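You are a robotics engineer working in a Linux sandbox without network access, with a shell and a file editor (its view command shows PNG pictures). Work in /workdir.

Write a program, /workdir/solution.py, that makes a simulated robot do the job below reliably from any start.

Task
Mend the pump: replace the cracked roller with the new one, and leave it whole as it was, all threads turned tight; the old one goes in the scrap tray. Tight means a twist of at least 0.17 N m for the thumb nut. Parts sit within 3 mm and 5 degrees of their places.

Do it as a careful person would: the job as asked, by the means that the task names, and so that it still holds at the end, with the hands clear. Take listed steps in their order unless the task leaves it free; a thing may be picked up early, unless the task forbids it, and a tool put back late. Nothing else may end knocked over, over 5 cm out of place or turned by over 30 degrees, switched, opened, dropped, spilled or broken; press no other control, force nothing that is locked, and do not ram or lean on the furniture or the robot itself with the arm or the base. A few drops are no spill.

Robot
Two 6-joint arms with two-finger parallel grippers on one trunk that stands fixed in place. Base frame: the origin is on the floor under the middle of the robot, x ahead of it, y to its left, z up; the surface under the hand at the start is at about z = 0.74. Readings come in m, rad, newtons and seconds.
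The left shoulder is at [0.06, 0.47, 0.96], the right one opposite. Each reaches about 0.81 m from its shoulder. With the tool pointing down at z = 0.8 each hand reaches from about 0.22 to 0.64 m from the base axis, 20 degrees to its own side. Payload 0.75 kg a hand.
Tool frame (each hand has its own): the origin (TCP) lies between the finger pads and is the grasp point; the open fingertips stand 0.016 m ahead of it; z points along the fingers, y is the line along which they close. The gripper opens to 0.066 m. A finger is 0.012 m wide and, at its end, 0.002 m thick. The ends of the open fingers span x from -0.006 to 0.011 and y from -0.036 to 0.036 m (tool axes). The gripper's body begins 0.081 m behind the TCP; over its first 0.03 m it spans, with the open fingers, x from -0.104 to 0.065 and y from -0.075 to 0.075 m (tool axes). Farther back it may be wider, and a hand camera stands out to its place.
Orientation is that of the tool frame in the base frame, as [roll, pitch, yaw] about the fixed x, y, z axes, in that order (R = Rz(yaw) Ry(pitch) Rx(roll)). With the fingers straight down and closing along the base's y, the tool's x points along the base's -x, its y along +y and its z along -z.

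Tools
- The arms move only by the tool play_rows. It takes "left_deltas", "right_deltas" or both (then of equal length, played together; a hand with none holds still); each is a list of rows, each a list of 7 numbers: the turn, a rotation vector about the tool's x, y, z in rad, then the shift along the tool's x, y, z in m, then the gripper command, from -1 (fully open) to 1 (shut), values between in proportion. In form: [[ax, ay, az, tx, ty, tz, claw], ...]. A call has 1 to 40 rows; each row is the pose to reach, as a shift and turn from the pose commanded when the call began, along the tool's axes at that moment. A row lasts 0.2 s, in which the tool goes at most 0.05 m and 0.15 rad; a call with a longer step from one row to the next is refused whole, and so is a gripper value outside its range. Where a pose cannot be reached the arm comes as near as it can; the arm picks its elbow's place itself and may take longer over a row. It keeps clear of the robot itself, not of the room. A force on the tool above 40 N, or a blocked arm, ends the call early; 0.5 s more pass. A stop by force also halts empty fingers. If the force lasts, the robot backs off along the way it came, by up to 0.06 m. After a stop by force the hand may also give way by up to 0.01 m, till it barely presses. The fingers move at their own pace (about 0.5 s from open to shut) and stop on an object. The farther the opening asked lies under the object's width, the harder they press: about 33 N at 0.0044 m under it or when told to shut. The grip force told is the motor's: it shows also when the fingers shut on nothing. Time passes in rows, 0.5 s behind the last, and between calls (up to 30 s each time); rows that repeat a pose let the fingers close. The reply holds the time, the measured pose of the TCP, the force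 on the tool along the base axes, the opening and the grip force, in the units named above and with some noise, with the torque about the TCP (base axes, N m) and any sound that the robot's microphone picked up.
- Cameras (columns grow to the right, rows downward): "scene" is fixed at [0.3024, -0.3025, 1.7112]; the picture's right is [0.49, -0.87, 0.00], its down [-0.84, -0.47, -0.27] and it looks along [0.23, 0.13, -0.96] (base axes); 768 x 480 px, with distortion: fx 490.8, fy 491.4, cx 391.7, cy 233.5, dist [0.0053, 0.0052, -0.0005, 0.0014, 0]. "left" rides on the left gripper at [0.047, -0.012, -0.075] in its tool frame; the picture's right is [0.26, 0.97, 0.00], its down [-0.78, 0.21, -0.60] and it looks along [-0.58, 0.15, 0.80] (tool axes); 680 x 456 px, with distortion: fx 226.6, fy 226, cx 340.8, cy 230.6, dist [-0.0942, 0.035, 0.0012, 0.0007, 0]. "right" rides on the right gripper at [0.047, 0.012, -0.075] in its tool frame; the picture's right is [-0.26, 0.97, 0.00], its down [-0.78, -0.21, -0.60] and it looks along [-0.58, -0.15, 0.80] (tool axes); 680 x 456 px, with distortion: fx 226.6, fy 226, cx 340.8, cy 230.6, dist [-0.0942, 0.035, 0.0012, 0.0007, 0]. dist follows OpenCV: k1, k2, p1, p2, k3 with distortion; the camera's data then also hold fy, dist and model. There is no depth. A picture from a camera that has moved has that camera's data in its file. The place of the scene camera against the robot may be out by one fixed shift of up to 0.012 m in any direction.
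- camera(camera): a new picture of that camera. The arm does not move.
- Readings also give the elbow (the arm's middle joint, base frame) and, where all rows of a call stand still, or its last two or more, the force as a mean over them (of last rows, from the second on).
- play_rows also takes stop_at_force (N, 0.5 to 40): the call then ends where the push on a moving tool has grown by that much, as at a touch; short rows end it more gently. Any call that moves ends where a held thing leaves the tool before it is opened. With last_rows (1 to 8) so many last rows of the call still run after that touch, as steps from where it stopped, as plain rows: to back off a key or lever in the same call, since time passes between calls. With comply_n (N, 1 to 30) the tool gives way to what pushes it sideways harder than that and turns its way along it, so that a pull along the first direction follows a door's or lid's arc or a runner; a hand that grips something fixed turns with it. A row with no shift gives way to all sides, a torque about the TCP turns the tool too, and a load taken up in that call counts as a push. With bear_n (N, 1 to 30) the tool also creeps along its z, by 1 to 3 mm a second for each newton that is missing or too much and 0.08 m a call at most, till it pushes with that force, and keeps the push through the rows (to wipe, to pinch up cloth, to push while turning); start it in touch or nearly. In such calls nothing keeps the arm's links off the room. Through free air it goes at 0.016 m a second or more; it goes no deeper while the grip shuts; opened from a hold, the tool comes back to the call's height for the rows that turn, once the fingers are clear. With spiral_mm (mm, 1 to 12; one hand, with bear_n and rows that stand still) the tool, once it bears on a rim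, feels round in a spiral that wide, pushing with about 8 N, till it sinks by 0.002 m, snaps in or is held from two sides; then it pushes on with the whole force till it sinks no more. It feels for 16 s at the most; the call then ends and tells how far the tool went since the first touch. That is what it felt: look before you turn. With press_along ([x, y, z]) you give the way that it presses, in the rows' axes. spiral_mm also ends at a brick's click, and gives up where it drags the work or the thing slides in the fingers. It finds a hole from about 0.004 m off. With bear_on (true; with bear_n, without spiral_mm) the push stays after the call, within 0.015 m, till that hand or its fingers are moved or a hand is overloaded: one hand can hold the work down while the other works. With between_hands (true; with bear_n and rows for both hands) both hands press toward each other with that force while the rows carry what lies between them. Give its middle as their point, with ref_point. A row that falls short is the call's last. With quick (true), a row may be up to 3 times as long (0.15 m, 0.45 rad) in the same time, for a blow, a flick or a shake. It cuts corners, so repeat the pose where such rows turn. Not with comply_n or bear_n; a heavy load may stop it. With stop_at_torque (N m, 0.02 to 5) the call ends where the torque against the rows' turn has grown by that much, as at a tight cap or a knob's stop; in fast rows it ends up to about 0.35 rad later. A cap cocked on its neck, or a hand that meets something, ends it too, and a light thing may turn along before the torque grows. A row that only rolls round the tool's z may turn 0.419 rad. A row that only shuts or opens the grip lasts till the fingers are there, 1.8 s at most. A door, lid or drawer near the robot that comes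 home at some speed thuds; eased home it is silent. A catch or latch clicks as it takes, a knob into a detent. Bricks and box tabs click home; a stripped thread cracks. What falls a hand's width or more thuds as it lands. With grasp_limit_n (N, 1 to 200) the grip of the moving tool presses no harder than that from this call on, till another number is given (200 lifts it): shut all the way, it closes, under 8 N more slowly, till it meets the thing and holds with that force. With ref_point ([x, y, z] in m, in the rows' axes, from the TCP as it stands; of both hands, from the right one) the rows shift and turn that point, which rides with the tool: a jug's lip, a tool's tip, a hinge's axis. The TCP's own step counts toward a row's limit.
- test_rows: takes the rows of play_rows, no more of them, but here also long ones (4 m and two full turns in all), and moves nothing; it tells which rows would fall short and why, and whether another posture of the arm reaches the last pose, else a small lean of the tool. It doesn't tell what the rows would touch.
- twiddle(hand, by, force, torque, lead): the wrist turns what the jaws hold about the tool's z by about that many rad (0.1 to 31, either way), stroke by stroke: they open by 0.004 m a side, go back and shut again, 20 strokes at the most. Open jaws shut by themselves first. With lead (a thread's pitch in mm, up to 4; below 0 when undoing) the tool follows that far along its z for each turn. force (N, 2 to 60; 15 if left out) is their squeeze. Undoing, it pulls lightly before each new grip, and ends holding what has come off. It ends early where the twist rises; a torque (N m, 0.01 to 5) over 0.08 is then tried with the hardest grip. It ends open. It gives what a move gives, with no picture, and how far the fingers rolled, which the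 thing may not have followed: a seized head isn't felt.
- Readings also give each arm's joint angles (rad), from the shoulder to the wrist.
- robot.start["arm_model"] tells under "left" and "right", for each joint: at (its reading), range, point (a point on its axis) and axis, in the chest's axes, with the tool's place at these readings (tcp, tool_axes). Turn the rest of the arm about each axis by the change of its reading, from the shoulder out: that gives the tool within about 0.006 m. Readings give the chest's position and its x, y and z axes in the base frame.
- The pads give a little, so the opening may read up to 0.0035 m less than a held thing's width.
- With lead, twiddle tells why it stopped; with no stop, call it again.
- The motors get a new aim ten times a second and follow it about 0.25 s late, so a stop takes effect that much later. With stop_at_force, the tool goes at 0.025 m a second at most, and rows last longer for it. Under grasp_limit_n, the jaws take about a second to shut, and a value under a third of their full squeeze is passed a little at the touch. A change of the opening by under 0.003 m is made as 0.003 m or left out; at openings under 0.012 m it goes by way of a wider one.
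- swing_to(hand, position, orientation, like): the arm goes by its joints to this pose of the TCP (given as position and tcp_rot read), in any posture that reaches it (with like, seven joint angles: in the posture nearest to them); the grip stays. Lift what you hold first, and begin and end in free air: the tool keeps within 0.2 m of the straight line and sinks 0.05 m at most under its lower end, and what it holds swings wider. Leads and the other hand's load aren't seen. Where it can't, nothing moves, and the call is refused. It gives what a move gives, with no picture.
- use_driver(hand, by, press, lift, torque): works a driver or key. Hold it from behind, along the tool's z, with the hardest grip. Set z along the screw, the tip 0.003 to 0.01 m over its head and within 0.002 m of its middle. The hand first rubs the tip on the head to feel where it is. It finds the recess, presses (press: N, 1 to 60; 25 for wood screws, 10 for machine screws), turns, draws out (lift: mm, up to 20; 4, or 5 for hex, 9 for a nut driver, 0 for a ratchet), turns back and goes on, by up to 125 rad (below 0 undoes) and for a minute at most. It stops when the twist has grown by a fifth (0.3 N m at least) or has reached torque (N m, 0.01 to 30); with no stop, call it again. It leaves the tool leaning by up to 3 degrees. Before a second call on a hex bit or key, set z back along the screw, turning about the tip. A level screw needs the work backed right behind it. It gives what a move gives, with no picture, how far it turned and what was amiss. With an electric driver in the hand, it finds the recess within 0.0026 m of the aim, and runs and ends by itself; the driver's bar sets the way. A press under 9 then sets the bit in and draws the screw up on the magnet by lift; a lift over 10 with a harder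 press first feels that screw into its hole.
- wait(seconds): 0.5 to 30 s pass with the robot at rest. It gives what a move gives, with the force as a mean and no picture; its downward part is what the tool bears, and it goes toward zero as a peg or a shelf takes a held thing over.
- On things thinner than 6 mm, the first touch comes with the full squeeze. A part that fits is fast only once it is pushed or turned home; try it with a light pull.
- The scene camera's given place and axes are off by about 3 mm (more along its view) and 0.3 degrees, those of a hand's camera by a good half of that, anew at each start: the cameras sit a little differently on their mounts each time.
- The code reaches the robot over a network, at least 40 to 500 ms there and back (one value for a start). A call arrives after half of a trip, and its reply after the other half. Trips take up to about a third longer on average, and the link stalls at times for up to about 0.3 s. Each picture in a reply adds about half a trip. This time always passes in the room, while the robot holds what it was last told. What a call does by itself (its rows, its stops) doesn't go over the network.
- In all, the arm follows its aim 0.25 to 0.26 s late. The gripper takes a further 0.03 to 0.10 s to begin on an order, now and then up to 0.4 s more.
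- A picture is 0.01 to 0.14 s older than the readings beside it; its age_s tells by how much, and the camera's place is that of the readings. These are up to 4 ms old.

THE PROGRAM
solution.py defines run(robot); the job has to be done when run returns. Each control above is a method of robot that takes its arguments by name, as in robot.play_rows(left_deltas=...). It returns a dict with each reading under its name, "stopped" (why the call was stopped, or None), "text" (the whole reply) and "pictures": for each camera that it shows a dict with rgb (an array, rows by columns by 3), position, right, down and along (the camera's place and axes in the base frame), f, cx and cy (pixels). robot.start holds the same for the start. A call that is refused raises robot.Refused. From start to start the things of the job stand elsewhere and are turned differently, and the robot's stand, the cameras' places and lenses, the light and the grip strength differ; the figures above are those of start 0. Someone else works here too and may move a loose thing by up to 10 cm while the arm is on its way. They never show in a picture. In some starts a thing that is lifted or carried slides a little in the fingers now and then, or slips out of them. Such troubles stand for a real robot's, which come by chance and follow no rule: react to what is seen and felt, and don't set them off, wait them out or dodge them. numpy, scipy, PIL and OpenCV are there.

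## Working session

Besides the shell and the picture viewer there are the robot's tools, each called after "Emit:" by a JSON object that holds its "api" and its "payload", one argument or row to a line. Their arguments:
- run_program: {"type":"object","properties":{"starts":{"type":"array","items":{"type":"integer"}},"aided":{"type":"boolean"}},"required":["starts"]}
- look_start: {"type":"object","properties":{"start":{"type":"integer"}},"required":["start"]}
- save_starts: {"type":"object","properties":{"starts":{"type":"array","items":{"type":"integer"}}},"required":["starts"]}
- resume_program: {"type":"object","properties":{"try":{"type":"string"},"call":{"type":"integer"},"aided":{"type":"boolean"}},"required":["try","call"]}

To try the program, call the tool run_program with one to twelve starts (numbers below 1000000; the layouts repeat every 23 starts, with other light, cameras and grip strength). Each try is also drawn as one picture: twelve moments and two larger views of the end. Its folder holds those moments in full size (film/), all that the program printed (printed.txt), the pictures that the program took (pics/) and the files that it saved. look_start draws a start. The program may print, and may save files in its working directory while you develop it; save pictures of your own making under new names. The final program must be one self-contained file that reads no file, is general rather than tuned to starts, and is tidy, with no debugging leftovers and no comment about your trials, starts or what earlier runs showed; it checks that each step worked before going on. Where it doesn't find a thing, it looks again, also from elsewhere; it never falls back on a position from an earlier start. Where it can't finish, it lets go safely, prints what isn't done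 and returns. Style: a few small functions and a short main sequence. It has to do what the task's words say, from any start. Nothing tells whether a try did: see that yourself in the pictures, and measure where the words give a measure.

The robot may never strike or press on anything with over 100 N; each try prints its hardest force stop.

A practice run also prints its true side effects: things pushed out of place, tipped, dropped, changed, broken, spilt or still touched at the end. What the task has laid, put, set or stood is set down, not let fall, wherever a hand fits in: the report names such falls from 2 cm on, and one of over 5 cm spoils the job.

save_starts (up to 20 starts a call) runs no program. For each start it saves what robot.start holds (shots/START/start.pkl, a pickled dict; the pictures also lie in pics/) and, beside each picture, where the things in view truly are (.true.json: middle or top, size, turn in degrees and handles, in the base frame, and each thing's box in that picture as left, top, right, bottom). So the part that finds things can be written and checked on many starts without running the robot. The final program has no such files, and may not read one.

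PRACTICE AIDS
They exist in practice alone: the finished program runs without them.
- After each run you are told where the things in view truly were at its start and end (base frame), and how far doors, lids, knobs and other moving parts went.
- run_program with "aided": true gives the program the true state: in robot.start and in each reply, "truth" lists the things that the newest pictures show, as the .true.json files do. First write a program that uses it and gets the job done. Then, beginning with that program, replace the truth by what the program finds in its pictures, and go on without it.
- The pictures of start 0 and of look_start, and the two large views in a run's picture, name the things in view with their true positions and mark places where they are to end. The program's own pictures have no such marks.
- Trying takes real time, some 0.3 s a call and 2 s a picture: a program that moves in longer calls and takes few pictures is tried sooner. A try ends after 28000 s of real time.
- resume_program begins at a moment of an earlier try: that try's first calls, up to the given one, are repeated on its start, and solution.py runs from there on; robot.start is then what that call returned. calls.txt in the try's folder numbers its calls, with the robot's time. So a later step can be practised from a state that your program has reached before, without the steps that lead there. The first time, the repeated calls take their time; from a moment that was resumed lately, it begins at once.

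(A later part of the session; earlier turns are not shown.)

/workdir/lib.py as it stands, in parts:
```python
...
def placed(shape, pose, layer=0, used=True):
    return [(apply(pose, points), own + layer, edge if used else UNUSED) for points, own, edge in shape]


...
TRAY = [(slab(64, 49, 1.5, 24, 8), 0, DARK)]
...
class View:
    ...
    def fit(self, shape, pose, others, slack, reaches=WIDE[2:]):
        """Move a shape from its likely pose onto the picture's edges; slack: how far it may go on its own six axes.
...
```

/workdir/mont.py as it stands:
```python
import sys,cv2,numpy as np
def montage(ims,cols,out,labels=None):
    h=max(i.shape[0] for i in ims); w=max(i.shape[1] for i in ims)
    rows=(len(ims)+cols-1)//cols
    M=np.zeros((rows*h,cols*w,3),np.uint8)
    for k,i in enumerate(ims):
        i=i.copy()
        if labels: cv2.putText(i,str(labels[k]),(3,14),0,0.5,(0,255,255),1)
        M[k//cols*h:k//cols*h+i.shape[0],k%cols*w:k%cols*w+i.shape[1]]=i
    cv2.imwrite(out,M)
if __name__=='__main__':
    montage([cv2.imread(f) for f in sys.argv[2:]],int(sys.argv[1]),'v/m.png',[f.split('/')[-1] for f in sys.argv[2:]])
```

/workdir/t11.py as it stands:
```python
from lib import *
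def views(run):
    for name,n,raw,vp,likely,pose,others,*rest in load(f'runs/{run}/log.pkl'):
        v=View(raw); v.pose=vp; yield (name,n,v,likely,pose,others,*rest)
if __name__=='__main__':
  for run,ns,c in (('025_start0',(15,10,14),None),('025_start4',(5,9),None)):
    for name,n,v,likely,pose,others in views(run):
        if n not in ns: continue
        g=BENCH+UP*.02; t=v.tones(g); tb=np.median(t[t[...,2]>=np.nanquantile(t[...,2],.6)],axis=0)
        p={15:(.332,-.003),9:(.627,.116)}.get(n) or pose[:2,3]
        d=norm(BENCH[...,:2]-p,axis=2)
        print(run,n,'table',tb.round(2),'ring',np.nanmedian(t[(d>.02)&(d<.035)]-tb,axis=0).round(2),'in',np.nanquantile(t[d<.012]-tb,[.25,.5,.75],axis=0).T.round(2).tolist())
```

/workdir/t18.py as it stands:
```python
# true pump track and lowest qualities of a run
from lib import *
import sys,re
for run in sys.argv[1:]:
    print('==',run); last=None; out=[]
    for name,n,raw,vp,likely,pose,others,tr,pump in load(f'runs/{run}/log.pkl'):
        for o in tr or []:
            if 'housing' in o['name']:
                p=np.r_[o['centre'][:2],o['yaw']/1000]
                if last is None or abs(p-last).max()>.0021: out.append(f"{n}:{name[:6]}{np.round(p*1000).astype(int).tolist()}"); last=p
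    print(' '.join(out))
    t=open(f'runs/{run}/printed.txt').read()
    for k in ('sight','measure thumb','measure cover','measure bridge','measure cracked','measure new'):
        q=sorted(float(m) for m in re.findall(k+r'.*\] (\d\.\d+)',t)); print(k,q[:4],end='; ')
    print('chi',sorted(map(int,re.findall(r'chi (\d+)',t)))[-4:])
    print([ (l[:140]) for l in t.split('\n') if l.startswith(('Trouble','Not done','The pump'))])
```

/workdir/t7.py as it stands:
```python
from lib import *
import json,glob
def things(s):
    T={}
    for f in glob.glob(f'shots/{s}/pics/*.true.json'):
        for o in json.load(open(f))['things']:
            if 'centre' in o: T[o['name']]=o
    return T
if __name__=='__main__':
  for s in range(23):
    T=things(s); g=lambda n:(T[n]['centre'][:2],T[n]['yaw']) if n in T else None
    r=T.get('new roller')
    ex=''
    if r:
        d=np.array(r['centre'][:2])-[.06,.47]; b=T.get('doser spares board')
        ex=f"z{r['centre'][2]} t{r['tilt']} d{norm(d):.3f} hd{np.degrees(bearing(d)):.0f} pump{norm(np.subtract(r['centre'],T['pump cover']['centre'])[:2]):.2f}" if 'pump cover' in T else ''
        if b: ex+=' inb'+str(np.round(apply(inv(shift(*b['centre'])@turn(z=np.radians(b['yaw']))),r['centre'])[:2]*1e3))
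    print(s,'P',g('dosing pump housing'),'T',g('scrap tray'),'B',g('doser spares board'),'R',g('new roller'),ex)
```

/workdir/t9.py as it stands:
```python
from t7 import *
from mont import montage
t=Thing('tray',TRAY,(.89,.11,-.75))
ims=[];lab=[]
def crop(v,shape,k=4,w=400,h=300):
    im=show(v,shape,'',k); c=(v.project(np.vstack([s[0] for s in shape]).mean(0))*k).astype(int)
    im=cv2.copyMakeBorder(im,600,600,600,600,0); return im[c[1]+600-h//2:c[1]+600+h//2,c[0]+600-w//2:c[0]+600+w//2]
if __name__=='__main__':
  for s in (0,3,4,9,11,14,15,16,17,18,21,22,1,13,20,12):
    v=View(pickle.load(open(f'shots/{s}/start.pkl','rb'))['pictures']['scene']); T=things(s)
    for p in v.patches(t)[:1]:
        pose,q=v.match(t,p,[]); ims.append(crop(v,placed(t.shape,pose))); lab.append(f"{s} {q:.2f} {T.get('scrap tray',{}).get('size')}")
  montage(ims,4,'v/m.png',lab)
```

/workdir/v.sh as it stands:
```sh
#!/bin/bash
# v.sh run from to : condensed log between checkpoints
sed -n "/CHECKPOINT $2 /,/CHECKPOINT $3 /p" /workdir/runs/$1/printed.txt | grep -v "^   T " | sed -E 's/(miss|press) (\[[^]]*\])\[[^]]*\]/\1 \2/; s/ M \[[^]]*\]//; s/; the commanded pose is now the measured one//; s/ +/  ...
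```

Emit:
{"api": "run_program", "payload": {
  "starts": [122,130,136,129,133,137],
  "aided": true
}}

```text
start 122: the program ran to its end; ended at 1256 s after 584 calls; force stops 0; side effects: none; picture: runs/036_start122/film.png
truly, at the start (base frame, m): dosing pump housing middle [0.471, 0.067, 0.801], turned -29.0 degrees; pump roller middle [0.459, 0.08, 0.82], turned -29.0 degrees; new roller middle [0.56, 0.306, 0.751], turned -108.0 degrees; roller bridge middle [0.474, 0.072, 0.84], turned -29.0 degrees; pump cover middle [0.474, 0.072, 0.841], turned -29.0 degrees; thumb nut middle [0.421, 0.101, 0.86], turned -29.0 degrees; thumb nut middle [0.528, 0.043, 0.86], turned -29.0 degrees; cracked roller middle [0.489, 0.064, 0.82], turned -29.0 degrees; scrap tray top [0.623, -0.267, 0.744], turned -97.0 degrees; doser spares board middle [0.621, 0.271, 0.75], turned -107.0 degrees
truly, at the end (base frame, m): dosing pump housing middle [0.471, 0.067, 0.801], turned -29.0 degrees; pump roller middle [0.46, 0.081, 0.82], turned -29.0 degrees; new roller middle [0.489, 0.065, 0.82], turned -150.0 degrees; roller bridge middle [0.474, 0.073, 0.84], turned -29.0 degrees; pump cover middle [0.473, 0.072, 0.841], turned -29.0 degrees; thumb nut middle [0.421, 0.103, 0.86], turned 77.0 degrees; thumb nut middle [0.527, 0.043, 0.86], turned 147.0 degrees; cracked roller middle [0.628, -0.266, 0.758], turned -94.0 degrees; scrap tray top [0.623, -0.267, 0.744], turned -97.0 degrees; doser spares board middle [0.621, 0.271, 0.75], turned -107.0 degrees; scrap tray middle [0.623, -0.267, 0.752], turned -97.0 degrees
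.  -0.1 -0.1] 1.0
    miss [ 0.4 -1.   2.4][0. 0. 0.]
stroke 2.80 twist 0.09 t 1176.0 p [422.6 112.1 862. ] op 0.0241 F [-4.9  4.7 -1.3] M [-0.33 -0.18  0.09] gf 8.5 []
[(0.865, 95.0)]
  measure thumb nut [ 0.2 -0.1 -0.7][-0.  -0.1 -0. ] 1.0
    miss [ 0.9 -0.6  1.6][0. 0. 0.]
stroke 2.80 twist 0.06 t 1185.5 p [422.9 112.  862. ] op 0.0239 F [ 1.3 -1.   0.1] M [0.11 0.2  0.06] gf 7.8 []
[(0.864, 136.0)]
  measure thumb nut [-0.   0.  -0.8][ 0.  -0.1 -0.1] 1.0
    miss [ 0.7 -0.7  0.9][0. 0. 0.]
stroke 2.80 twist 0.06 t 1194.5 p [422.8 112.  861.9] op 0.0242 F [-3.7  3.2 -1.2] M [-0.27 -0.15  0.06] gf 7.9 []
[(0.863, 176.0)]
  measure thumb nut [-0.1  0.4 -1.1][-0.  -0.1  0.1] 1.0
    miss [0.4 0.4 0. ][0. 0. 0.]
stroke 2.80 twist 0.07 t 1203.8 p [423.3 112.1 861.8] op 0.0242 F [-1.8  2.  -0.1] M [-0.23 -0.05  0.07] gf 8.1 []
[(0.862, -142.0)]
  measure thumb nut [-0.  -0.4 -0.8][-0.  -0.1 -0.1] 1.0
    miss [ 0.6 -0.7 -0.7][0. 0. 0.]
stroke 2.80 twist 0.05 t 1212.5 p [423.2 111.9 861.7] op 0.0242 F [-1.6  0.6  0.3] M [0.04 0.24 0.05] gf 9.4 []
[(0.861, -101.0)]
  measure thumb nut [-0.1 -0.1 -1. ][-0.  0.  0.] 0.97
    miss [ 0.1 -0.7 -1.7][0. 0. 0.]
stroke 1.20 twist 0.04 t 1219.3 p [423.5 112.  861.9] op 0.0244 F [0.9 0.4 0. ] M [0.28 0.14 0.04] gf 8.5 []
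[(0.861, -55.0)]
  measure thumb nut [-0.3  0.2 -0.2][-0.   0.   0.1] 0.87
    miss [ 0.  -0.4 -2.3][0. 0. 0.]
stroke 0.25 twist 0.05 t 1223.2 p [423.3 112.2 862. ] op 0.0234 F [ 3.1 -1.9  0.2] M [0.16 0.17 0.05] gf 33.0 []
[(0.86, 168.0)]
  measure thumb nut [ 0.1 -0.  -0.2][-0.   0.1  0.1] 0.88
    miss [ 0.3 -0.2 -2.4][0. 0. 0.]
stroke 0.25 twist 0.08 t 1227.0 p [423.5 112.1 861.8] op 0.0234 F [ 8.8 -9.8  7.4] M [0.29 0.4  0.08] gf 33.2 []
[(0.86, 140.0)]
  measure thumb nut [-0.   0.  -0.2][ 0.   0.1 -0.1] 0.91
    miss [ 0.4 -0.1 -2.2][0. 0. 0.]
stroke 0.25 twist 0.24 t 1230.6 p [423.3 112.2 861.6] op 0.0238 F [ 0.5 -2.3  0.6] M [0.31 0.22 0.24] gf 33.3 []
[(0.86, 112.0)]
  measure thumb nut [ 0.2 -0.1 -0.3][0.  0.1 0.1] 0.86
    miss [ 0.6 -0.3 -2.5][0. 0. 0.]
stroke 0.10 twist 0.34 t 1233.8 p [423.3 112.2 861.6] op 0.0235 F [ 2.8 -3.6  0.1] M [0.24 0.25 0.34] gf 33.0 []
[(0.86, 85.0)]
  sight [0.  0.  0.1][ 0.2 -0.1  0.2] 1.0 chi 0
  measure thumb nut [-0.   0.1  0.4][0. 0. 0.] 0.92
== CHECKPOINT 15 call 578 t 1241.4
 find scrap tray 1 0.73 [ 629.5 -257.5  738.4][ 0.  0. 83.]
 find cracked roller 1 0.96 [ 630.9 -256.9  742.1][ -0.  -0. 104.]
== CHECKPOINT 16 call 583 t 1253.0
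The pump is mended.

start 130: the program ran to its end; ended at 986 s after 519 calls; force stops 3, the hardest at 40 N; side effects: none; picture: runs/036_start130/film.png
truly, at the start (base frame, m): dosing pump housing middle [0.434, -0.002, 0.801], turned -114.0 degrees; pump roller middle [0.447, 0.011, 0.82], turned -114.0 degrees; new roller middle [0.586, 0.195, 0.754], turned -149.0 degrees; roller bridge middle [0.44, -0.005, 0.84], turned -114.0 degrees; pump cover middle [0.44, -0.005, 0.841], turned -114.0 degrees; thumb nut middle [0.465, 0.051, 0.86], turned -114.0 degrees; thumb nut middle [0.414, -0.06, 0.86], turned -114.0 degrees; cracked roller middle [0.432, -0.02, 0.82], turned -114.0 degrees; scrap tray top [0.524, -0.311, 0.744], turned -72.0 degrees; scrap tray middle [0.524, -0.311, 0.752], turned -72.0 degrees; doser spares board middle [0.495, 0.228, 0.75], turned -68.0 degrees
truly, at the end (base frame, m): dosing pump housing middle [0.433, 0.0, 0.801], turned -112.0 degrees; pump roller middle [0.445, 0.014, 0.82], turned -112.0 degrees; new roller middle [0.432, -0.018, 0.82], turned 160.0 degrees; roller bridge middle [0.437, -0.001, 0.84], turned -112.0 degrees; pump cover middle [0.438, -0.001, 0.841], turned -112.0 degrees; thumb nut middle [0.461, 0.055, 0.86], turned -36.0 degrees; thumb nut middle [0.415, -0.058, 0.86], turned -9.0 degrees; cracked roller middle [0.526, -0.312, 0.758], turned -145.0 degrees; scrap tray top [0.524, -0.311, 0.744], turned -72.0 degrees; scrap tray middle [0.524, -0.311, 0.752], turned -72.0 degrees; doser spares board middle [0.495, 0.228, 0.75], turned -68.0 degrees
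 hardest at 40 N']
[(0.863, 109.0)]
  measure thumb nut [-0.1  0.  -0.9][-0. -0. -0.] 1.0
    miss [ 0.   0.5 -0.2][0. 0. 0.]
stroke 2.80 twist 0.06 t 937.4 p [412.3 -60.6 861.6] op 0.0241 F [2.2 1.9 0.7] M [ 0.18 -0.09  0.05] gf 9.8 ['stops so far: 3, the hardest at 40 N']
[(0.862, 150.0)]
  measure thumb nut [-0.  -0.1 -0.7][0. 0. 0.] 0.99
    miss [ 0.3  0.3 -0.6][0. 0. 0.]
stroke 2.80 twist 0.03 t 946.2 p [412.6 -60.7 862.6] op 0.0241 F [-3.6 -4.6 -0.2] M [0.09 0.16 0.03] gf 8.0 ['stops so far: 3, the hardest at 40 N']
[(0.861, -169.0)]
  measure thumb nut [ 1.3  0.1 -0.7][-0.  -0.   0.1] 0.88
    miss [-0.4  0.1 -4.1][0. 0. 0.]
    miss [-0.4  0.1 -4.1][0. 0. 0.]
    miss [0.4 0.1 0.7][ 0.2 -0.4 -0.4]
stroke 1.20 twist 0.07 t 953.8 p [413.3 -61.2 859.1] op 0.0241 F [ 8.4  9.8 -0.5] M [-0.29  0.14  0.08] gf 7.7 ['stops so far: 3, the hardest at 40 N']
[(0.861, -130.0)]
  measure thumb nut [ 0.1 -0.5 -0.5][-0.   0.1  0. ] 0.91
    miss [0.5 0.1 1.1][0. 0. 0.]
stroke 0.25 twist 0.04 t 957.4 p [413.4 -61.  858.3] op 0.0235 F [-1.4 -1.5 -0.5] M [ 0.34 -0.17  0.03] gf 33.5 ['stops so far: 3, the hardest at 40 N']
[(0.86, 94.0)]
  measure thumb nut [-0.2 -0.1 -0. ][-0.   0.  -0.1] 0.93
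    miss [0.4 0.2 1. ][0. 0. 0.]
stroke 0.25 twist 0.03 t 960.7 p [413.3 -61.1 858.2] op 0.0238 F [-6.1 -6.6 -1.9] M [ 0.36 -0.27  0.02] gf 33.5 ['stops so far: 3, the hardest at 40 N']
[(0.86, 66.0)]
  measure thumb nut [-0.   0.2 -0.4][-0.1  0.  -0. ] 0.8
    miss [0.5 0.4 0.6][0. 0. 0.]
stroke 0.25 twist 0.19 t 963.8 p [413.2 -61.  858.3] op 0.0235 F [-1.2 -2.  -0.5] M [ 0.19 -0.08  0.18] gf 32.9 ['stops so far: 3, the hardest at 40 N']
[(0.86, 37.0)]
  measure thumb nut [ 0.  -0.4 -0. ][-0.1  0.1 -0.1] 0.81
    miss [ 0.  -0.3 -1. ][0. 0. 0.]
stroke 0.10 twist 0.30 t 966.5 p [414.  -60.5 859.9] op 0.0238 F [2.  0.3 0.3] M [ 0.25 -0.05  0.29] gf 33.0 ['stops so far: 3, the hardest at 40 N']
[(0.86, 9.0)]
  measure thumb nut [-0.2  0.2 -0. ][-0.1  0.1  0.2] 0.87
    miss [-0.4 -1.1 -0.8][0. 0. 0.]
stroke 0.10 twist 0.37 t 969.2 p [413.9 -60.2 859.7] op 0.0235 F [4.6 3.7 0.8] M [ 0.26 -0.16  0.36] gf 33.0 ['stops so far: 3, the hardest at 40 N']
[(0.86, -1.0)]
  sight [0.7 0.1 0. ][-0.   0.   0.2] 0.98 chi 0
  measure thumb nut [-0.1  0.2  0.2][0. 0. 0.] 0.84
== CHECKPOINT 15 call 514 t 975.7
 find scrap tray 1 0.72 [ 524.1 -315.8  739.3][ -0.   -0.  107.3]
 find cracked roller 1 1.0 [ 524.5 -316.5  739.5][-0.  -0.  15.9]
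== CHECKPOINT 16 call 518 t 983.3
The pump is mended.

start 136: the program ran to its end; ended at 1209 s after 598 calls; force stops 0; side effects: none; picture: runs/036_start136/film.png
truly, at the start (base frame, m): dosing pump housing middle [0.475, -0.077, 0.801], turned -168.0 degrees; pump roller middle [0.494, -0.079, 0.82], turned -168.0 degrees; new roller middle [0.523, 0.142, 0.754], turned -27.0 degrees; roller bridge middle [0.477, -0.083, 0.84], turned -168.0 degrees; pump cover middle [0.477, -0.083, 0.841], turned -168.0 degrees; thumb nut middle [0.536, -0.071, 0.86], turned -168.0 degrees; thumb nut middle [0.417, -0.095, 0.86], turned -168.0 degrees; cracked roller middle [0.46, -0.086, 0.82], turned -168.0 degrees; scrap tray top [0.622, -0.288, 0.744], turned -105.0 degrees; doser spares board middle [0.55, 0.23, 0.75], turned -80.0 degrees; scrap tray middle [0.622, -0.288, 0.752], turned -105.0 degrees
truly, at the end (base frame, m): dosing pump housing middle [0.477, -0.079, 0.801], turned -170.0 degrees; pump roller middle [0.495, -0.082, 0.82], turned -171.0 degrees; new roller middle [0.461, -0.087, 0.82], turned -75.0 degrees; roller bridge middle [0.478, -0.084, 0.84], turned -170.0 degrees; pump cover middle [0.478, -0.085, 0.841], turned -171.0 degrees; thumb nut middle [0.538, -0.075, 0.86], turned -82.0 degrees; thumb nut middle [0.418, -0.095, 0.86], turned -50.0 degrees; cracked roller middle [0.623, -0.287, 0.758], turned 165.0 degrees; scrap tray top [0.622, -0.288, 0.744], turned -105.0 degrees; doser spares board middle [0.55, 0.23, 0.75], turned -80.0 degrees; scrap tray middle [0.622, -0.288, 0.752], turned -105.0 degrees
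t 1133.8 p [421.3 -97.8 865.2] op 0.0244 F [-2.  -3.4 -0.3] M [ 0.06 -0.18  0.07] gf 8.5 []
[(0.865, -24.0)]
  measure thumb nut [ 0.3 -0.1 -0.8][ 0.  -0.1  0. ] 1.0
    miss [ 0.5  0.4 -2.9][0. 0. 0.]
stroke 2.80 twist 0.01 t 1142.7 p [421.5 -96.8 866. ] op 0.0241 F [ 4.1  5.  -1. ] M [-0.11  0.2   0.01] gf 7.6 []
[(0.864, 16.0)]
  measure thumb nut [-0.1  0.  -1. ][ 0.  -0.1 -0. ] 1.0
    miss [ 0.1  0.4 -4. ][0. 0. 0.]
    miss [ 0.1  0.4 -4. ][0. 0. 0.]
    miss [0.7 0.5 3. ][ 0.3 -0.5 -0.5]
stroke 2.80 twist 0.06 t 1153.2 p [421.4 -97.9 859.3] op 0.0241 F [1.6 1.9 0.4] M [ 0.12 -0.03  0.06] gf 7.9 []
[(0.863, 56.0)]
  measure thumb nut [-0.   0.  -0.9][ 0.  -0.1 -0.1] 1.0
    miss [0.9 0.8 2.6][0. 0. 0.]
stroke 2.80 twist 0.01 t 1161.9 p [421.2 -98.3 858.8] op 0.0241 F [ 8.2  7.4 -0.3] M [0.   0.19 0.01] gf 7.8 []
[(0.862, 96.0)]
  measure thumb nut [-0.1 -0.1 -0.8][ 0.1 -0.1  0.1] 1.0
    miss [0.5 0.6 2.3][0. 0. 0.]
stroke 2.80 twist 0.04 t 1170.7 p [421.2 -98.1 858.3] op 0.0241 F [-5.2 -5.7  0. ] M [ 0.39 -0.19  0.05] gf 8.7 []
[(0.861, 137.0)]
  measure thumb nut [-0.5 -0.2 -0.9][-0.1 -0.  -0. ] 0.98
    miss [0.7 0.5 1.6][0. 0. 0.]
stroke 1.20 twist 0.01 t 1177.1 p [420.1 -97.5 858.4] op 0.0239 F [2.1 2.9 0.4] M [-0.19  0.22  0.01] gf 9.6 []
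[(0.861, 177.0)]
  measure thumb nut [-0.5 -0.1 -0.7][-0.1  0.1 -0.2] 0.84
    miss [ 0.8 -0.5  1. ][0. 0. 0.]
stroke 0.25 twist 0.06 t 1180.9 p [420.7 -97.6 858.6] op 0.0235 F [ 0.9 -0.2 -0.1] M [ 0.54 -0.13  0.07] gf 32.7 []
[(0.86, 39.0)]
  measure thumb nut [0.2 0.1 0.1][-0.   0.1 -0. ] 0.9
    miss [ 0.1 -0.1  1. ][0. 0. 0.]
stroke 0.25 twist 0.09 t 1184.3 p [420.8 -97.7 858.5] op 0.0237 F [ 0.  -0.3 -0.6] M [ 0.37 -0.03  0.09] gf 32.6 []
[(0.86, 10.0)]
  measure thumb nut [ 0.  -0.  -0.3][-0.1  0.   0. ] 0.9
    miss [0.1 0.  0.7][0. 0. 0.]
stroke 0.25 twist 0.38 t 1187.8 p [420.7 -97.7 858.6] op 0.0233 F [7.1 8.1 0.2] M [-0.09  0.36  0.37] gf 32.9 []
[(0.86, -18.0)]
  measure thumb nut [-0.1  0.   0.4][-0.  0.  0.] 0.87
    miss [-0.  -0.1  1.1][0. 0. 0.]
stroke 0.10 twist 0.40 t 1190.9 p [421.  -97.5 858.5] op 0.0237 F [9.1 8.5 1.7] M [-0.09  0.22  0.4 ] gf 32.8 []
[(0.86, -44.0)]
  sight [ 0.7 -0.1 -0.1][0.1 0.  0. ] 0.92 chi 0
  measure thumb nut [-0.1 -0.1  0.5][-0.1  0.1  0.1] 0.92
== CHECKPOINT 15 call 593 t 1198.0
 find scrap tray 1 0.91 [ 635.7 -280.   742.9][ 0.1  0.  78.1]
 find cracked roller 1 1.0 [ 637.7 -279.   738.9][-0.   0.  29.8]
== CHECKPOINT 16 call 597 t 1205.8
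The pump is mended.

start 129: the program ran to its end; ended at 1076 s after 538 calls; force stops 0; side effects: none; picture: runs/036_start129/film.png
truly, at the start (base frame, m): dosing pump housing middle [0.464, -0.077, 0.801], turned -102.0 degrees; pump roller middle [0.474, -0.062, 0.82], turned -102.0 degrees; new roller middle [0.597, 0.102, 0.751], turned -97.0 degrees; roller bridge middle [0.47, -0.078, 0.84], turned -102.0 degrees; pump cover middle [0.47, -0.078, 0.841], turned -102.0 degrees; thumb nut middle [0.482, -0.019, 0.86], turned -102.0 degrees; thumb nut middle [0.458, -0.138, 0.86], turned -102.0 degrees; cracked roller middle [0.467, -0.095, 0.82], turned -102.0 degrees; scrap tray top [0.561, -0.343, 0.744], turned -88.0 degrees; scrap tray middle [0.561, -0.343, 0.752], turned -88.0 degrees; doser spares board middle [0.526, 0.146, 0.75], turned -100.0 degrees
truly, at the end (base frame, m): dosing pump housing middle [0.455, -0.073, 0.801], turned -95.0 degrees; pump roller middle [0.462, -0.057, 0.82], turned -97.0 degrees; new roller middle [0.459, -0.091, 0.82], turned -168.0 degrees; roller bridge middle [0.461, -0.074, 0.84], turned -95.0 degrees; pump cover middle [0.461, -0.074, 0.841], turned -95.0 degrees; thumb nut middle [0.466, -0.013, 0.86], turned 7.0 degrees; thumb nut middle [0.455, -0.134, 0.86], turned 20.0 degrees; cracked roller middle [0.567, -0.342, 0.758], turned -131.0 degrees; scrap tray top [0.561, -0.343, 0.744], turned -88.0 degrees; scrap tray middle [0.561, -0.343, 0.752], turned -88.0 degrees; doser spares board middle [0.526, 0.146, 0.75], turned -100.0 degrees
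8.  3.2] M [-0.12 -0.03  0.07] gf 10.0 []
[(0.865, 44.0)]
  measure thumb nut [-0.1 -0.3 -1. ][-0.1  0.   0. ] 0.99
    miss [0.2 2.  0.5][0. 0. 0.]
stroke 2.80 twist 0.01 t 1012.4 p [ 461.1 -125.   866.2] op 0.024 F [-0.2  2.3 -0.4] M [-0.16  0.12  0.  ] gf 9.0 []
[(0.864, 85.0)]
  measure thumb nut [-0.   0.2 -0.8][-0.  -0.  -0.1] 0.97
    miss [-0.5  1.7 -0.9][0. 0. 0.]
stroke 2.80 twist 0.03 t 1021.1 p [ 460.9 -124.9  866. ] op 0.0241 F [-5.9 -4.  -0.1] M [ 0.14 -0.21  0.04] gf 9.5 []
[(0.863, 124.0)]
  measure thumb nut [ 0.2 -0.1 -1.2][-0.1 -0.   0.1] 0.96
    miss [-0.7  2.  -2.1][0. 0. 0.]
stroke 2.80 twist 0.04 t 1029.6 p [ 460.8 -125.5  866.1] op 0.0241 F [-2.4 -1.9  0.1] M [ 0.07 -0.23  0.04] gf 8.4 []
[(0.862, 165.0)]
  measure thumb nut [-0.6  0.1 -0.8][-0.1 -0.  -0. ] 0.96
    miss [-0.4  1.8 -3. ][0. 0. 0.]
stroke 2.80 twist 0.00 t 1038.5 p [ 460.8 -125.1  866.4] op 0.0241 F [3.1 4.7 0.4] M [-0.28  0.18 -0.01] gf 8.8 []
[(0.861, -153.0)]
  measure thumb nut [-0.  -1.3 -0.6][-0.  0.  0.] 0.9
    miss [-0.4  1.8 -4. ][0. 0. 0.]
    miss [-0.4  1.8 -4. ][0. 0. 0.]
    miss [-0.5 -0.2  1. ][-0.4 -0.2 -0.2]
stroke 1.20 twist 0.07 t 1046.4 p [ 460.9 -125.5  861.3] op 0.0243 F [-1.4 -1.3  0. ] M [ 0.05 -0.24  0.07] gf 9.1 []
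[(0.861, -110.0)]
  measure thumb nut [-0.9 -0.3 -0.2][-0.1  0.   0. ] 0.83
    miss [-0.8  0.1  0.6][0. 0. 0.]
stroke 0.25 twist 0.07 t 1050.0 p [ 460.3 -125.5  861.5] op 0.0235 F [-3.4 -3.1 -0.1] M [-0.15 -0.34  0.07] gf 32.7 []
[(0.86, 114.0)]
  measure thumb nut [ 0.   0.1 -0.4][-0.1  0.   0.1] 0.89
    miss [-0.5 -0.7  0.3][0. 0. 0.]
stroke 0.25 twist 0.03 t 1053.2 p [ 460.7 -125.4  861.4] op 0.0235 F [3.7 2.6 0.3] M [-0.2  -0.06  0.02] gf 33.2 []
[(0.86, 85.0)]
  measure thumb nut [ 0.  -0.2  0.3][-0.1  0.  -0. ] 0.9
    miss [-0.1 -1.4  0.6][0. 0. 0.]
stroke 0.25 twist 0.26 t 1056.5 p [ 460.7 -125.6  861.5] op 0.0238 F [ 4.3  4.6 -0.5] M [-0.3   0.05  0.25] gf 33.2 []
[(0.86, 56.0)]
  measure thumb nut [-0.4  0.2 -0.2][-0.1  0.1  0.1] 0.92
    miss [-0.4 -0.9  0.4][0. 0. 0.]
stroke 0.10 twist 0.40 t 1059.2 p [ 460.5 -125.6  861.5] op 0.0235 F [2.  0.7 0.2] M [-0.39  0.02  0.38] gf 32.5 []
[(0.86, 29.0)]
  sight [-0.9  3.   0.6][-1.3 -0.6  0.1] 0.86 chi 9
  measure thumb nut [0.7 1.  2. ][-0.1  0.1 -0. ] 0.92
== CHECKPOINT 15 call 533 t 1065.9
 find scrap tray 1 0.93 [ 564.9 -336.2  743.3][ 0.  0. 92.]
 find cracked roller 1 1.0 [ 569.8 -336.2  742.5][-0.   0.  -0.2]
== CHECKPOINT 16 call 537 t 1073.3
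The pump is mended.

start 133: the program ran to its end; ended at 808 s after 407 calls; force stops 0; side effects: none; picture: runs/036_start133/film.png
truly, at the start (base frame, m): dosing pump housing middle [0.443, -0.094, 0.801], turned -22.0 degrees; pump roller middle [0.429, -0.082, 0.82], turned -22.0 degrees; new roller middle [0.583, 0.129, 0.762], turned 14.0 degrees; roller bridge middle [0.445, -0.088, 0.84], turned -22.0 degrees; pump cover middle [0.445, -0.088, 0.841], turned -22.0 degrees; thumb nut middle [0.388, -0.065, 0.86], turned -22.0 degrees; thumb nut middle [0.501, -0.111, 0.86], turned -22.0 degrees; cracked roller middle [0.461, -0.095, 0.82], turned -22.0 degrees; scrap tray top [0.555, -0.314, 0.744], turned -76.0 degrees; doser spares board middle [0.552, 0.171, 0.75], turned -97.0 degrees; scrap tray middle [0.555, -0.314, 0.752], turned -76.0 degrees
truly, at the end (base frame, m): dosing pump housing middle [0.442, -0.101, 0.801], turned -25.0 degrees; pump roller middle [0.429, -0.088, 0.82], turned -25.0 degrees; new roller middle [0.46, -0.103, 0.82], turned -68.0 degrees; roller bridge middle [0.445, -0.095, 0.84], turned -26.0 degrees; pump cover middle [0.445, -0.094, 0.841], turned -25.0 degrees; thumb nut middle [0.39, -0.069, 0.86], turned 104.0 degrees; thumb nut middle [0.5, -0.121, 0.86], turned 93.0 degrees; cracked roller middle [0.559, -0.311, 0.758], turned -16.0 degrees; scrap tray top [0.555, -0.314, 0.744], turned -76.0 degrees; scrap tray middle [0.555, -0.314, 0.752], turned -76.0 degrees; doser spares board middle [0.552, 0.171, 0.75], turned -97.0 degrees
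 thumb nut [-0.5 -0.1 -1.1][-0.  -0.  -0.1] 0.99
    miss [-0.7  1.  -3.6][0. 0. 0.]
stroke 2.80 twist 0.03 t 740.8 p [400.1 -65.4 868.5] op 0.0245 F [-1.5 -2.3  0.3] M [-0.04 -0.08  0.03] gf 8.6 []
[(0.864, 164.0)]
  measure thumb nut [-0.3 -0.8 -0.8][ 0.  -0.1  0. ] 1.0
    miss [-0.8  0.  -4.1][0. 0. 0.]
    miss [-0.8  0.  -4.1][0. 0. 0.]
    miss [-0.1 -0.7 -1.1][-0.1 -0.3 -0.5]
stroke 2.80 twist -0.04 t 751.1 p [400.2 -65.3 864.9] op 0.0245 F [3.3 4.6 0.2] M [-0.12  0.21 -0.04] gf 8.4 []
[(0.863, -155.0)]
  measure thumb nut [ 0.6  0.9 -1.2][ 0.  -0.   0.2] 1.0
    miss [ 0.2 -0.2 -2.4][0. 0. 0.]
stroke 2.80 twist 0.09 t 759.9 p [400.  -65.2 865. ] op 0.0241 F [-4.8 -5.8 -1.1] M [-0.05 -0.1   0.09] gf 8.3 []
[(0.862, -116.0)]
  measure thumb nut [-0.6 -0.6 -0.7][ 0.  -0.1  0.1] 0.99
    miss [-0.3 -0.8 -2.8][0. 0. 0.]
stroke 2.80 twist 0.09 t 768.9 p [400.  -64.8 865.4] op 0.0241 F [-1.8 -1.7  0.3] M [-0.24  0.04  0.09] gf 7.9 []
[(0.861, -76.0)]
  measure thumb nut [-0.1 -0.1 -0.9][-0.1  0.1 -0.1] 1.0
    miss [-0.1  0.  -3.9][0. 0. 0.]
stroke 1.20 twist 0.06 t 775.3 p [399.4 -65.6 865.4] op 0.0241 F [-0.2 -1.3  0. ] M [-0.16  0.16  0.06] gf 7.8 []
[(0.861, -34.0)]
  measure thumb nut [-0.4  0.  -0.2][-0.   0.   0.1] 0.95
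    miss [ 0.2 -0.1 -4.4][0. 0. 0.]
    miss [ 0.2 -0.1 -4.4][0. 0. 0.]
    miss [-0.9 -1.5 -1.8][-0.2  0.2 -0.4]
stroke 0.25 twist 0.06 t 780.6 p [400.4 -64.8 863. ] op 0.0238 F [ 0.3 -1.   0.2] M [ 0.25 -0.03  0.06] gf 33.2 []
[(0.86, -170.0)]
  measure thumb nut [ 0.2 -0.1 -0.2][-0.1  0.1 -0. ] 0.96
    miss [-0.5 -0.9 -1.8][0. 0. 0.]
stroke 0.25 twist 0.03 t 784.3 p [400.  -65.3 862.7] op 0.0238 F [-1.1 -1.6  0.5] M [ 0.31 -0.07  0.03] gf 32.9 []
[(0.86, 162.0)]
  measure thumb nut [ 0.   0.1 -0.1][-0.1  0.1  0.1] 0.94
    miss [-0.8 -0.7 -2. ][0. 0. 0.]
stroke 0.25 twist 0.25 t 787.6 p [399.9 -65.3 862.8] op 0.0234 F [ 9.1 10.3  2.9] M [-0.22  0.34  0.25] gf 33.0 []
[(0.86, 134.0)]
  measure thumb nut [-0.1  0.   0.1][-0.   0.1  0. ] 0.91
    miss [-0.7 -0.4 -1.7][0. 0. 0.]
stroke 0.10 twist 0.31 t 790.4 p [400.  -65.1 862.8] op 0.0238 F [-3.9 -5.2  0.9] M [ 0.15 -0.19  0.31] gf 33.5 []
[(0.86, 107.0)]
  sight [ 0.6 -0.   1.1][ 0.3  0.3 -0.3] 0.85 chi 3
  measure thumb nut [-0.1  0.4  1.7][-0.   0.  -0.1] 0.98
== CHECKPOINT 15 call 402 t 797.3
 find scrap tray 1 0.91 [ 566.6 -309.9  741.1][ -0.    0.  103.6]
 find cracked roller 1 1.0 [ 569.5 -305.8  741.5][ 0.   0.  -0.3]
== CHECKPOINT 16 call 406 t 805.2
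The pump is mended.

start 137: the program ran to its end; ended at 1189 s after 640 calls; force stops 3, the hardest at 40 N; side effects: none; picture: runs/036_start137/film.png
truly, at the start (base frame, m): dosing pump housing middle [0.516, -0.102, 0.801], turned -110.0 degrees; pump roller middle [0.528, -0.088, 0.82], turned -110.0 degrees; new roller middle [0.542, 0.209, 0.754], turned 169.0 degrees; roller bridge middle [0.522, -0.104, 0.84], turned -110.0 degrees; pump cover middle [0.522, -0.104, 0.841], turned -110.0 degrees; thumb nut middle [0.543, -0.047, 0.86], turned -110.0 degrees; thumb nut middle [0.501, -0.161, 0.86], turned -110.0 degrees; cracked roller middle [0.516, -0.12, 0.82], turned -110.0 degrees; scrap tray top [0.582, -0.333, 0.744], turned -66.0 degrees; doser spares board middle [0.512, 0.132, 0.75], turned -87.0 degrees
truly, at the end (base frame, m): dosing pump housing middle [0.516, -0.1, 0.801], turned -110.0 degrees; pump roller middle [0.527, -0.087, 0.82], turned -109.0 degrees; new roller middle [0.515, -0.118, 0.82], turned 112.0 degrees; roller bridge middle [0.521, -0.103, 0.84], turned -110.0 degrees; pump cover middle [0.522, -0.102, 0.841], turned -110.0 degrees; thumb nut middle [0.542, -0.045, 0.86], turned 7.0 degrees; thumb nut middle [0.501, -0.16, 0.86], turned 8.0 degrees; cracked roller middle [0.584, -0.332, 0.758], turned -132.0 degrees; scrap tray top [0.582, -0.333, 0.744], turned -66.0 degrees; scrap tray middle [0.582, -0.333, 0.752], turned -66.0 degrees
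 0.  -0.  -0.1] 0.97
    miss [-0.5 -0.4 -1.7][0. 0. 0.]
stroke 2.80 twist 0.04 t 1137.4 p [ 507.6 -158.6  863.9] op 0.0243 F [-8.5 -6.4 -1. ] M [0.02 0.17 0.04] gf 8.7 ['stops so far: 3, the hardest at 40 N']
[(0.863, 115.0)]
  measure thumb nut [ 0.1 -0.2 -1.2][-0. -0. -0.] 0.99
    miss [ 0.2 -0.9 -2.4][0. 0. 0.]
stroke 2.80 twist -0.01 t 1145.7 p [ 507.3 -159.3  864. ] op 0.0245 F [-1.2 -0.1 -0.4] M [ 0.01  0.22 -0.01] gf 8.5 ['stops so far: 3, the hardest at 40 N']
[(0.862, 156.0)]
  measure thumb nut [-0.1  0.  -0.6][ 0.  -0.   0.1] 0.99
    miss [-0.6 -0.7 -3.9][0. 0. 0.]
stroke 2.80 twist 0.01 t 1154.0 p [ 507.7 -158.5  864.4] op 0.0245 F [-1.5 -1.5  0. ] M [-0.02  0.33  0.02] gf 9.0 ['stops so far: 3, the hardest at 40 N']
[(0.861, -163.0)]
  measure thumb nut [-0.1 -0.6 -1. ][-0.   0.   0.1] 0.91
    miss [ 0.7 -0.8 -4.6][0. 0. 0.]
    miss [ 0.7 -0.8 -4.6][0. 0. 0.]
    miss [-0.6 -0.1  0.5][ 0.4  0.1 -0.2]
stroke 1.20 twist 0.07 t 1161.7 p [ 506.  -159.2  859.5] op 0.0243 F [-7.  -4.1 -0.7] M [-0.16  0.24  0.08] gf 9.5 ['stops so far: 3, the hardest at 40 N']
[(0.861, -123.0)]
  measure thumb nut [-0.5  0.1 -0.5][-0.   0.1 -0.1] 0.93
    miss [-0.2  0.2 -0.3][0. 0. 0.]
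stroke 0.25 twist 0.06 t 1165.1 p [ 506.5 -159.6  859.5] op 0.0238 F [-9.2 -7.1 -0.1] M [0.4  0.01 0.05] gf 32.8 ['stops so far: 3, the hardest at 40 N']
[(0.86, 100.0)]
  measure thumb nut [-0.   0.3 -0.2][-0.1  0.1  0.1] 0.9
    miss [-1.  -0.4 -0.8][0. 0. 0.]
stroke 0.25 twist -0.04 t 1168.2 p [ 507.3 -159.1  859.9] op 0.0232 F [-5.  -4.1  0.9] M [ 0.52  0.1  -0.05] gf 32.9 ['stops so far: 3, the hardest at 40 N']
[(0.86, 72.0)]
  measure thumb nut [-0.1 -0.1 -0.1][-0.   0.1 -0.1] 0.85
    miss [-1.  -0.3 -0.9][0. 0. 0.]
stroke 0.25 twist 0.33 t 1171.0 p [ 507.1 -159.3  859.8] op 0.0236 F [ 0.4 -0.2 -0.6] M [0.28 0.11 0.32] gf 32.7 ['stops so far: 3, the hardest at 40 N']
[(0.86, 44.0)]
  measure thumb nut [-0.  -0.1  0.2][-0.   0.1 -0.1] 0.91
    miss [-1.  -0.6 -0.6][0. 0. 0.]
stroke 0.10 twist 0.42 t 1173.5 p [ 507.5 -159.   859.7] op 0.0236 F [-12.8  -8.9   0.3] M [ 0.29 -0.21  0.41] gf 33.2 ['stops so far: 3, the hardest at 40 N']
[(0.86, 16.0)]
  sight [-0.6  0.3 -0.1][-0.   0.1 -0.1] 0.99 chi 0
  measure thumb nut [ 0.2 -0.   0.2][-0.  0. -0.] 0.89
== CHECKPOINT 15 call 635 t 1179.8
 find scrap tray 1 0.99 [ 592.6 -332.   735.9][ -0.    0.  114.5]
 find cracked roller 1 1.0 [ 592.5 -331.6  740.8][ -0.   -0.  150.3]
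== CHECKPOINT 16 call 639 t 1186.3
The pump is mended.
```

```bash
cd /workdir; python t18.py 036_start{122,130,136,129,133,137}; grep -h "find scrap" runs/036*/printed.txt | awk '{printf "%s ",$5}'
```

```text
== 036_start122
3:find p[471, 67, -29]
sight [0.9, 0.92, 0.93, 0.93]; measure thumb [0.79, 0.81, 0.82, 0.84]; measure cover [0.56, 0.61, 0.64, 0.67]; measure bridge [0.93, 0.96, 0.96, 0.98]; measure cracked [0.64, 0.69, 0.72, 0.76]; measure new [0.56, 0.68, 0.72, 0.72]; chi [2, 3, 7, 8]
['The pump is mended.']
== 036_start130
3:find p[434, -2, -114] 86:thumb [433, 1, -112]
sight [0.9, 0.91, 0.92, 0.92]; measure thumb [0.74, 0.77, 0.78, 0.8]; measure cover [0.59, 0.61, 0.61, 0.67]; measure bridge [0.91, 0.92, 0.93, 0.95]; measure cracked [0.72, 0.81, 0.86]; measure new [0.0, 0.61, 0.63, 0.67]; chi [9, 20, 38, 39]
['Trouble: the new roller is not where it should be.', 'The pump is mended.']
== 036_start136
3:find p[475, -77, -168]
sight [0.85, 0.87, 0.88, 0.89]; measure thumb [0.81, 0.82, 0.82, 0.84]; measure cover [0.63, 0.68, 0.71, 0.76]; measure bridge [0.91, 0.94, 0.98, 0.98]; measure cracked [0.73, 0.78, 0.87]; measure new [0.58, 0.62, 0.72, 0.72]; chi [2, 2, 18, 27]
['The pump is mended.']
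== 036_start129
3:find p[464, -77, -102] 18:thumb [460, -75, -98] 36:thumb [457, -74, -96] 126:thumb [454, -73, -95]
sight [0.83, 0.83, 0.85, 0.86]; measure thumb [0.82, 0.83, 0.83, 0.87]; measure cover [0.52, 0.57, 0.63, 0.67]; measure bridge [0.92, 0.94, 0.95, 0.96]; measure cracked [0.75, 0.75, 0.84]; measure new [0.71, 0.72, 0.73, 0.73]; chi [27, 33, 34, 467]
['The pump is mended.']
== 036_start133
3:find p[443, -94, -22] 81:thumb [442, -98, -24] 92:thumb [442, -101, -26]
sight [0.85, 0.86, 0.87, 0.88]; measure thumb [0.82, 0.83, 0.83, 0.83]; measure cover [0.4, 0.45, 0.51, 0.62]; measure bridge [0.88, 0.91, 0.94, 0.98]; measure cracked [0.7, 0.77, 0.83]; measure new [0.64, 0.71, 0.73, 0.73]; chi [6, 10, 18, 173]
['The pump is mended.']
== 036_start137
3:find p[516, -102, -110]
sight [0.82, 0.92, 0.93, 0.94]; measure thumb [0.66, 0.67, 0.69, 0.69]; measure cover [0.55, 0.55, 0.56, 0.56]; measure bridge [0.83, 0.84, 0.88, 0.96]; measure cracked [0.68, 0.7, 0.87]; measure new [0.62, 0.62, 0.63, 0.63]; chi [3, 5, 7, 15]
["Trouble: something is in the fingers' way.", 'The pump is mended.']
0.86 0.71 0.73 0.88 0.91 0.93 0.78 0.99 0.72 1.0 0.94 0.91 0.62 0.99 0.96 0.91 0.73 0.96 0.99 
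```

```bash
cd /workdir && ./v.sh 036_start130 8 9 | cut -c1-170; echo; echo ======; grep -n -E "CHECK|Trouble" runs/036_start137/printed.txt | tr '\n' ';'; grep -n -m1 "stops so far" runs/036_start137/printed.txt | cut -c1-100
```

```text
== CHECKPOINT 8 call 189 t 376.3
 find new roller 1 0.98 [588.3 188.5 739.7][-0. -0. 121.1]
 measure new roller [-0.4 -0.5 -0.2][0. -0. 0.] 0.0
Trouble: the new roller is not where it should be.
trouble t 390.4 p [587.7 187.5 779.1] op 0.038 F [11.4 -4.9 -2.7] gf 0.0
 find pump 3 0.91 [437.8 -4.4 738.4][0. 0. 67.6]
PUMP [437.8 -4.4 740. ][0. 0. 67.6]
 find new roller 2 0.92 [563.6 284.4 738.8][0. -0. 46.]
 measure new roller [-0.8 -1.1 0.6][0.1 -0.2 0.1] 0.74 [-1. -2. -26.9] [1.2 0.5 1.5] [0.3 -0.2 1.1]
gripped t 419.6 p [562.9 283.4 757.2] op 0.0209 F [-5.9 1.4 0. ] gf 33.0
 measure new roller [1.1 0.3 0.9][0.1 0.1 0.1] 0.67
 sight [-1.1 2.5 -0.8][0.1 0.1 1.3] 0.97 chi 20
 measure new roller [0.2 0.4 0.2][0.1 -0.2 -0. ] 0.68 [0.5 -0.8 -0.9] [-2. 1.6 -3.9] [1.4 -0.7 1.9] [-0.6 0.8 1.5] [-0.1 -1.2 4.4] [-0.7 1.9 -1.7]
 press [1. -2.2 -39.9] [11.9 -14.2 2.1]
 press [-0.1 0.5 -26.8] [-12.4 15. -3.7]
 press [0.2 -0.5 -12.8] [10.9 -12.3 1.7]
 press [-0. 0.4 -7.3] [-18.4 20.7 -3.2]
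 press [-0.3 0.5 -6.9] [6.6 -7.9 8.5]
 press [-0.5 0.8 -6.6] [1.1 -0.8 11.5]
 press [-0.4 0.9 -6.2] [-21.7 26.8 7.9]
 sight [-0.3 0.2 -0. ][-0. -0.2 0.2] 0.94 chi 0
 measure new roller [-0.6 0.5 0.3][0.2 -0.2 0.1] 0.61 [-1. 1.7 -17.5] [-1.3 2. -9.6] [0.4 0.4 -2.8] [-0.3 0.3 -1.9]
 press [0. -0.1 -43.9] [11.2 -12.7 0.3]
 press [0.1 0.9 -35.4] [3.9 -5.8 0.9]
 press [-1. 4. -36.1] [-9.1 9.2 -2.1]
 sight [-0.3 -0.1 0.3][-0. -0.1 0.1] 0.94 chi 0
 measure new roller [0.3 2.9 0.1][9.2 -1.1 1.1] 0.75 [-2. 2.1 -14.8] [-1.2 1.3 -5.5] [-0.5 0.8 1. ] [-0.1 0.4 2.6] [-2.3 2.7 -11. ] [-0.3 0.5 -0.8]
 press [-0.2 -0. -41.9] [-5.9 7. -4.7]
 press [-0.9 2.2 -37.1] [9.3 -9.4 3.7]
 press [-0.4 0.3 -29.3] [-0.3 0.4 -2. ]
 press [0.1 0.8 -17.3] [-7.8 9.2 -3.3]
 press [0.3 0.3 -9. ] [-12.9 13.2 -0.5]
 press [0. 0.5 -8.9] [0.5 2.6 8.9]
 sight [-0.1 -0.2 -0.8][-0.1 -0.1 -0.1] 0.96 chi 2
 measure new roller [-0.3 0.9 0.8][0.2 0.1 0. ] 0.73 [-1.5 1.5 0.3] [0.5 -0.3 2.4] [-1.1 1.6 -0.4] [0.4 -0.7 2.4] [-0.6 1. 0.2] [0.1 -0.2 0.5]
 press [-0.4 -0.9 -41.5] [-1.9 2.9 -2. ]
 press [0.5 0.5 -27.4] [13. -14.3 0.4]
 press [0.4 0.3 -16.8] [-6.1 7.8 -2. ]
 press [0.1 -0.1 -9.5] [-5.9 7.4 1.9]
 press [-0.1 0.3 -9.4] [-0.1 4. 11.2]
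 press [-0.1 0.4 -9.3] [3.3 -0.6 14.9]
 sight [-0.1 0.4 -0. ][-0.1 -0.1 -0.2] 0.97 chi 0
 measure new roller [0. 0.3 0.2][0. 0. 0.] 0.78 [-0.6 0. -1.8] [0.1 0.9 -2.1] [-0.2 0.8 -2.9] [-0.2 0.9 -1.9] [0.6 0.3 -0.7] [-0.8 1.3 -1.1]
 press [0.2 1.6 -43. ] [10.8 -10.4 -0.4]
 press [-1. 2.3 -38.4] [-5.6 6.9 0.9]
 press [-2.2 3. -39.3] [-13.2 14.9 -1.5]
 sight [-0.2 -0.1 0.2][-0.1 0. -0.1] 0.99 chi 0
 measure new roller [-0. 0. 0.1][-0. -0.1 0.1] 0.73 [-1.8 0.9 0.5] [0.7 0.4 1.4] [0.8 0. 2.6] [-1.2 1.4 -6.1] [0. 0.4 -3.1] [-0.3 -0.1 -1.3]
 press [-0.5 1. -44.7] [-10.4 10.4 -3.7]
 press [-0.2 0.9 -36.1] [-0.3 -0.3 2.4]
 press [0.2 0.2 -22.4] [5.5 -4.9 1. ]
 press [0.3 0.2 -19.3] [-21.8 24.3 0.3]
 press [0.5 -0.2 -9.7] [-0.8 -0.1 1.8]
 press [0.2 0. -9.6] [5.7 -3.3 13.2]
 press [-0.3 1.1 -3.8] [-14.4 15.4 6.5]
 press [-0.3 1. -3.7] [-14.9 17.3 5.2]
 press [-0.3 1.1 -1.4] [-15.8 16.8 7.8]
 press [-0.4 1.1 -0.9] [-7.6 8.1 11.2]
 sight [-0. 0.4 -0.1][-0. -0.1 -0. ] 0.96 chi 0
 measure new roller [0.2 -0.8 -1.8][-0.3 -0.3 0. ] 0.63
 sight [-0. -0.1 0.1][0. 0. -0.] 0.97 chi 0
 measure new roller [0.2 -0.3 -0.3][-0.4 -0.1 0.1] 0.75
== CHECKPOINT 9 call 297 t 570.3

======
6:== CHECKPOINT 1 call 10 t 11.3;21:== CHECKPOINT 2 call 34 t 65.2;154:== CHECKPOINT 3 call 143 t 286.9;215:== CHECKPOINT 4 call 198 t 394.1;225:== CHECKPOINT 5 call 210 t 418.7;235:== CHECKPOINT 6 call 222 t 443.4;238:== CHECKPOINT 7 call 224 t 449.2;250:== CHECKPOINT 8 call 239 t 473.6;293:Trouble: something is in the fingers' way.;343:== CHECKPOINT 9 call 341 t 653.1;365:== CHECKPOINT 10 call 363 t 692.0;408:== CHECKPOINT 11 call 406 t 765.5;445:== CHECKPOINT 12 call 444 t 829.9;609:== CHECKPOINT 13 call 569 t 1061.1;630:== CHECKPOINT 14 call 590 t 1096.5;686:== CHECKPOINT 15 call 635 t 1179.8;689:== CHECKPOINT 16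 call 639 t 1186.3;294:trouble t 557.2 p [ 523.7 -118.4  877.6] op 0.0205 F [-10.4  -7.9  -2.1] M [ 0.11 -0.03  0.03] g
```

```bash
cd /workdir && cat > t19.py <<'E'
from t11 import *
import sys
from mont import montage
from t9 import crop
ims=[];lab=[]
for run in sys.argv[1:]:
  for name,n,v,likely,pose,others,tr,pump in views(run):
    if name=='find scrap tray' and pose is not None:
        q=v.fit(TRAY,pose,others,[.005]*3+[.005,.005,.2],(2,))[1]
        k=2 if v.f<300 else 4
        ims.append(crop(v,placed(TRAY,pose),k,420,380)); lab.append(f'{run} {n} {q:.2f}')
montage(ims,4,'v/m.png',lab)
E
python t19.py 036_start122 036_start130 036_start129
```

```text
(no output)
```

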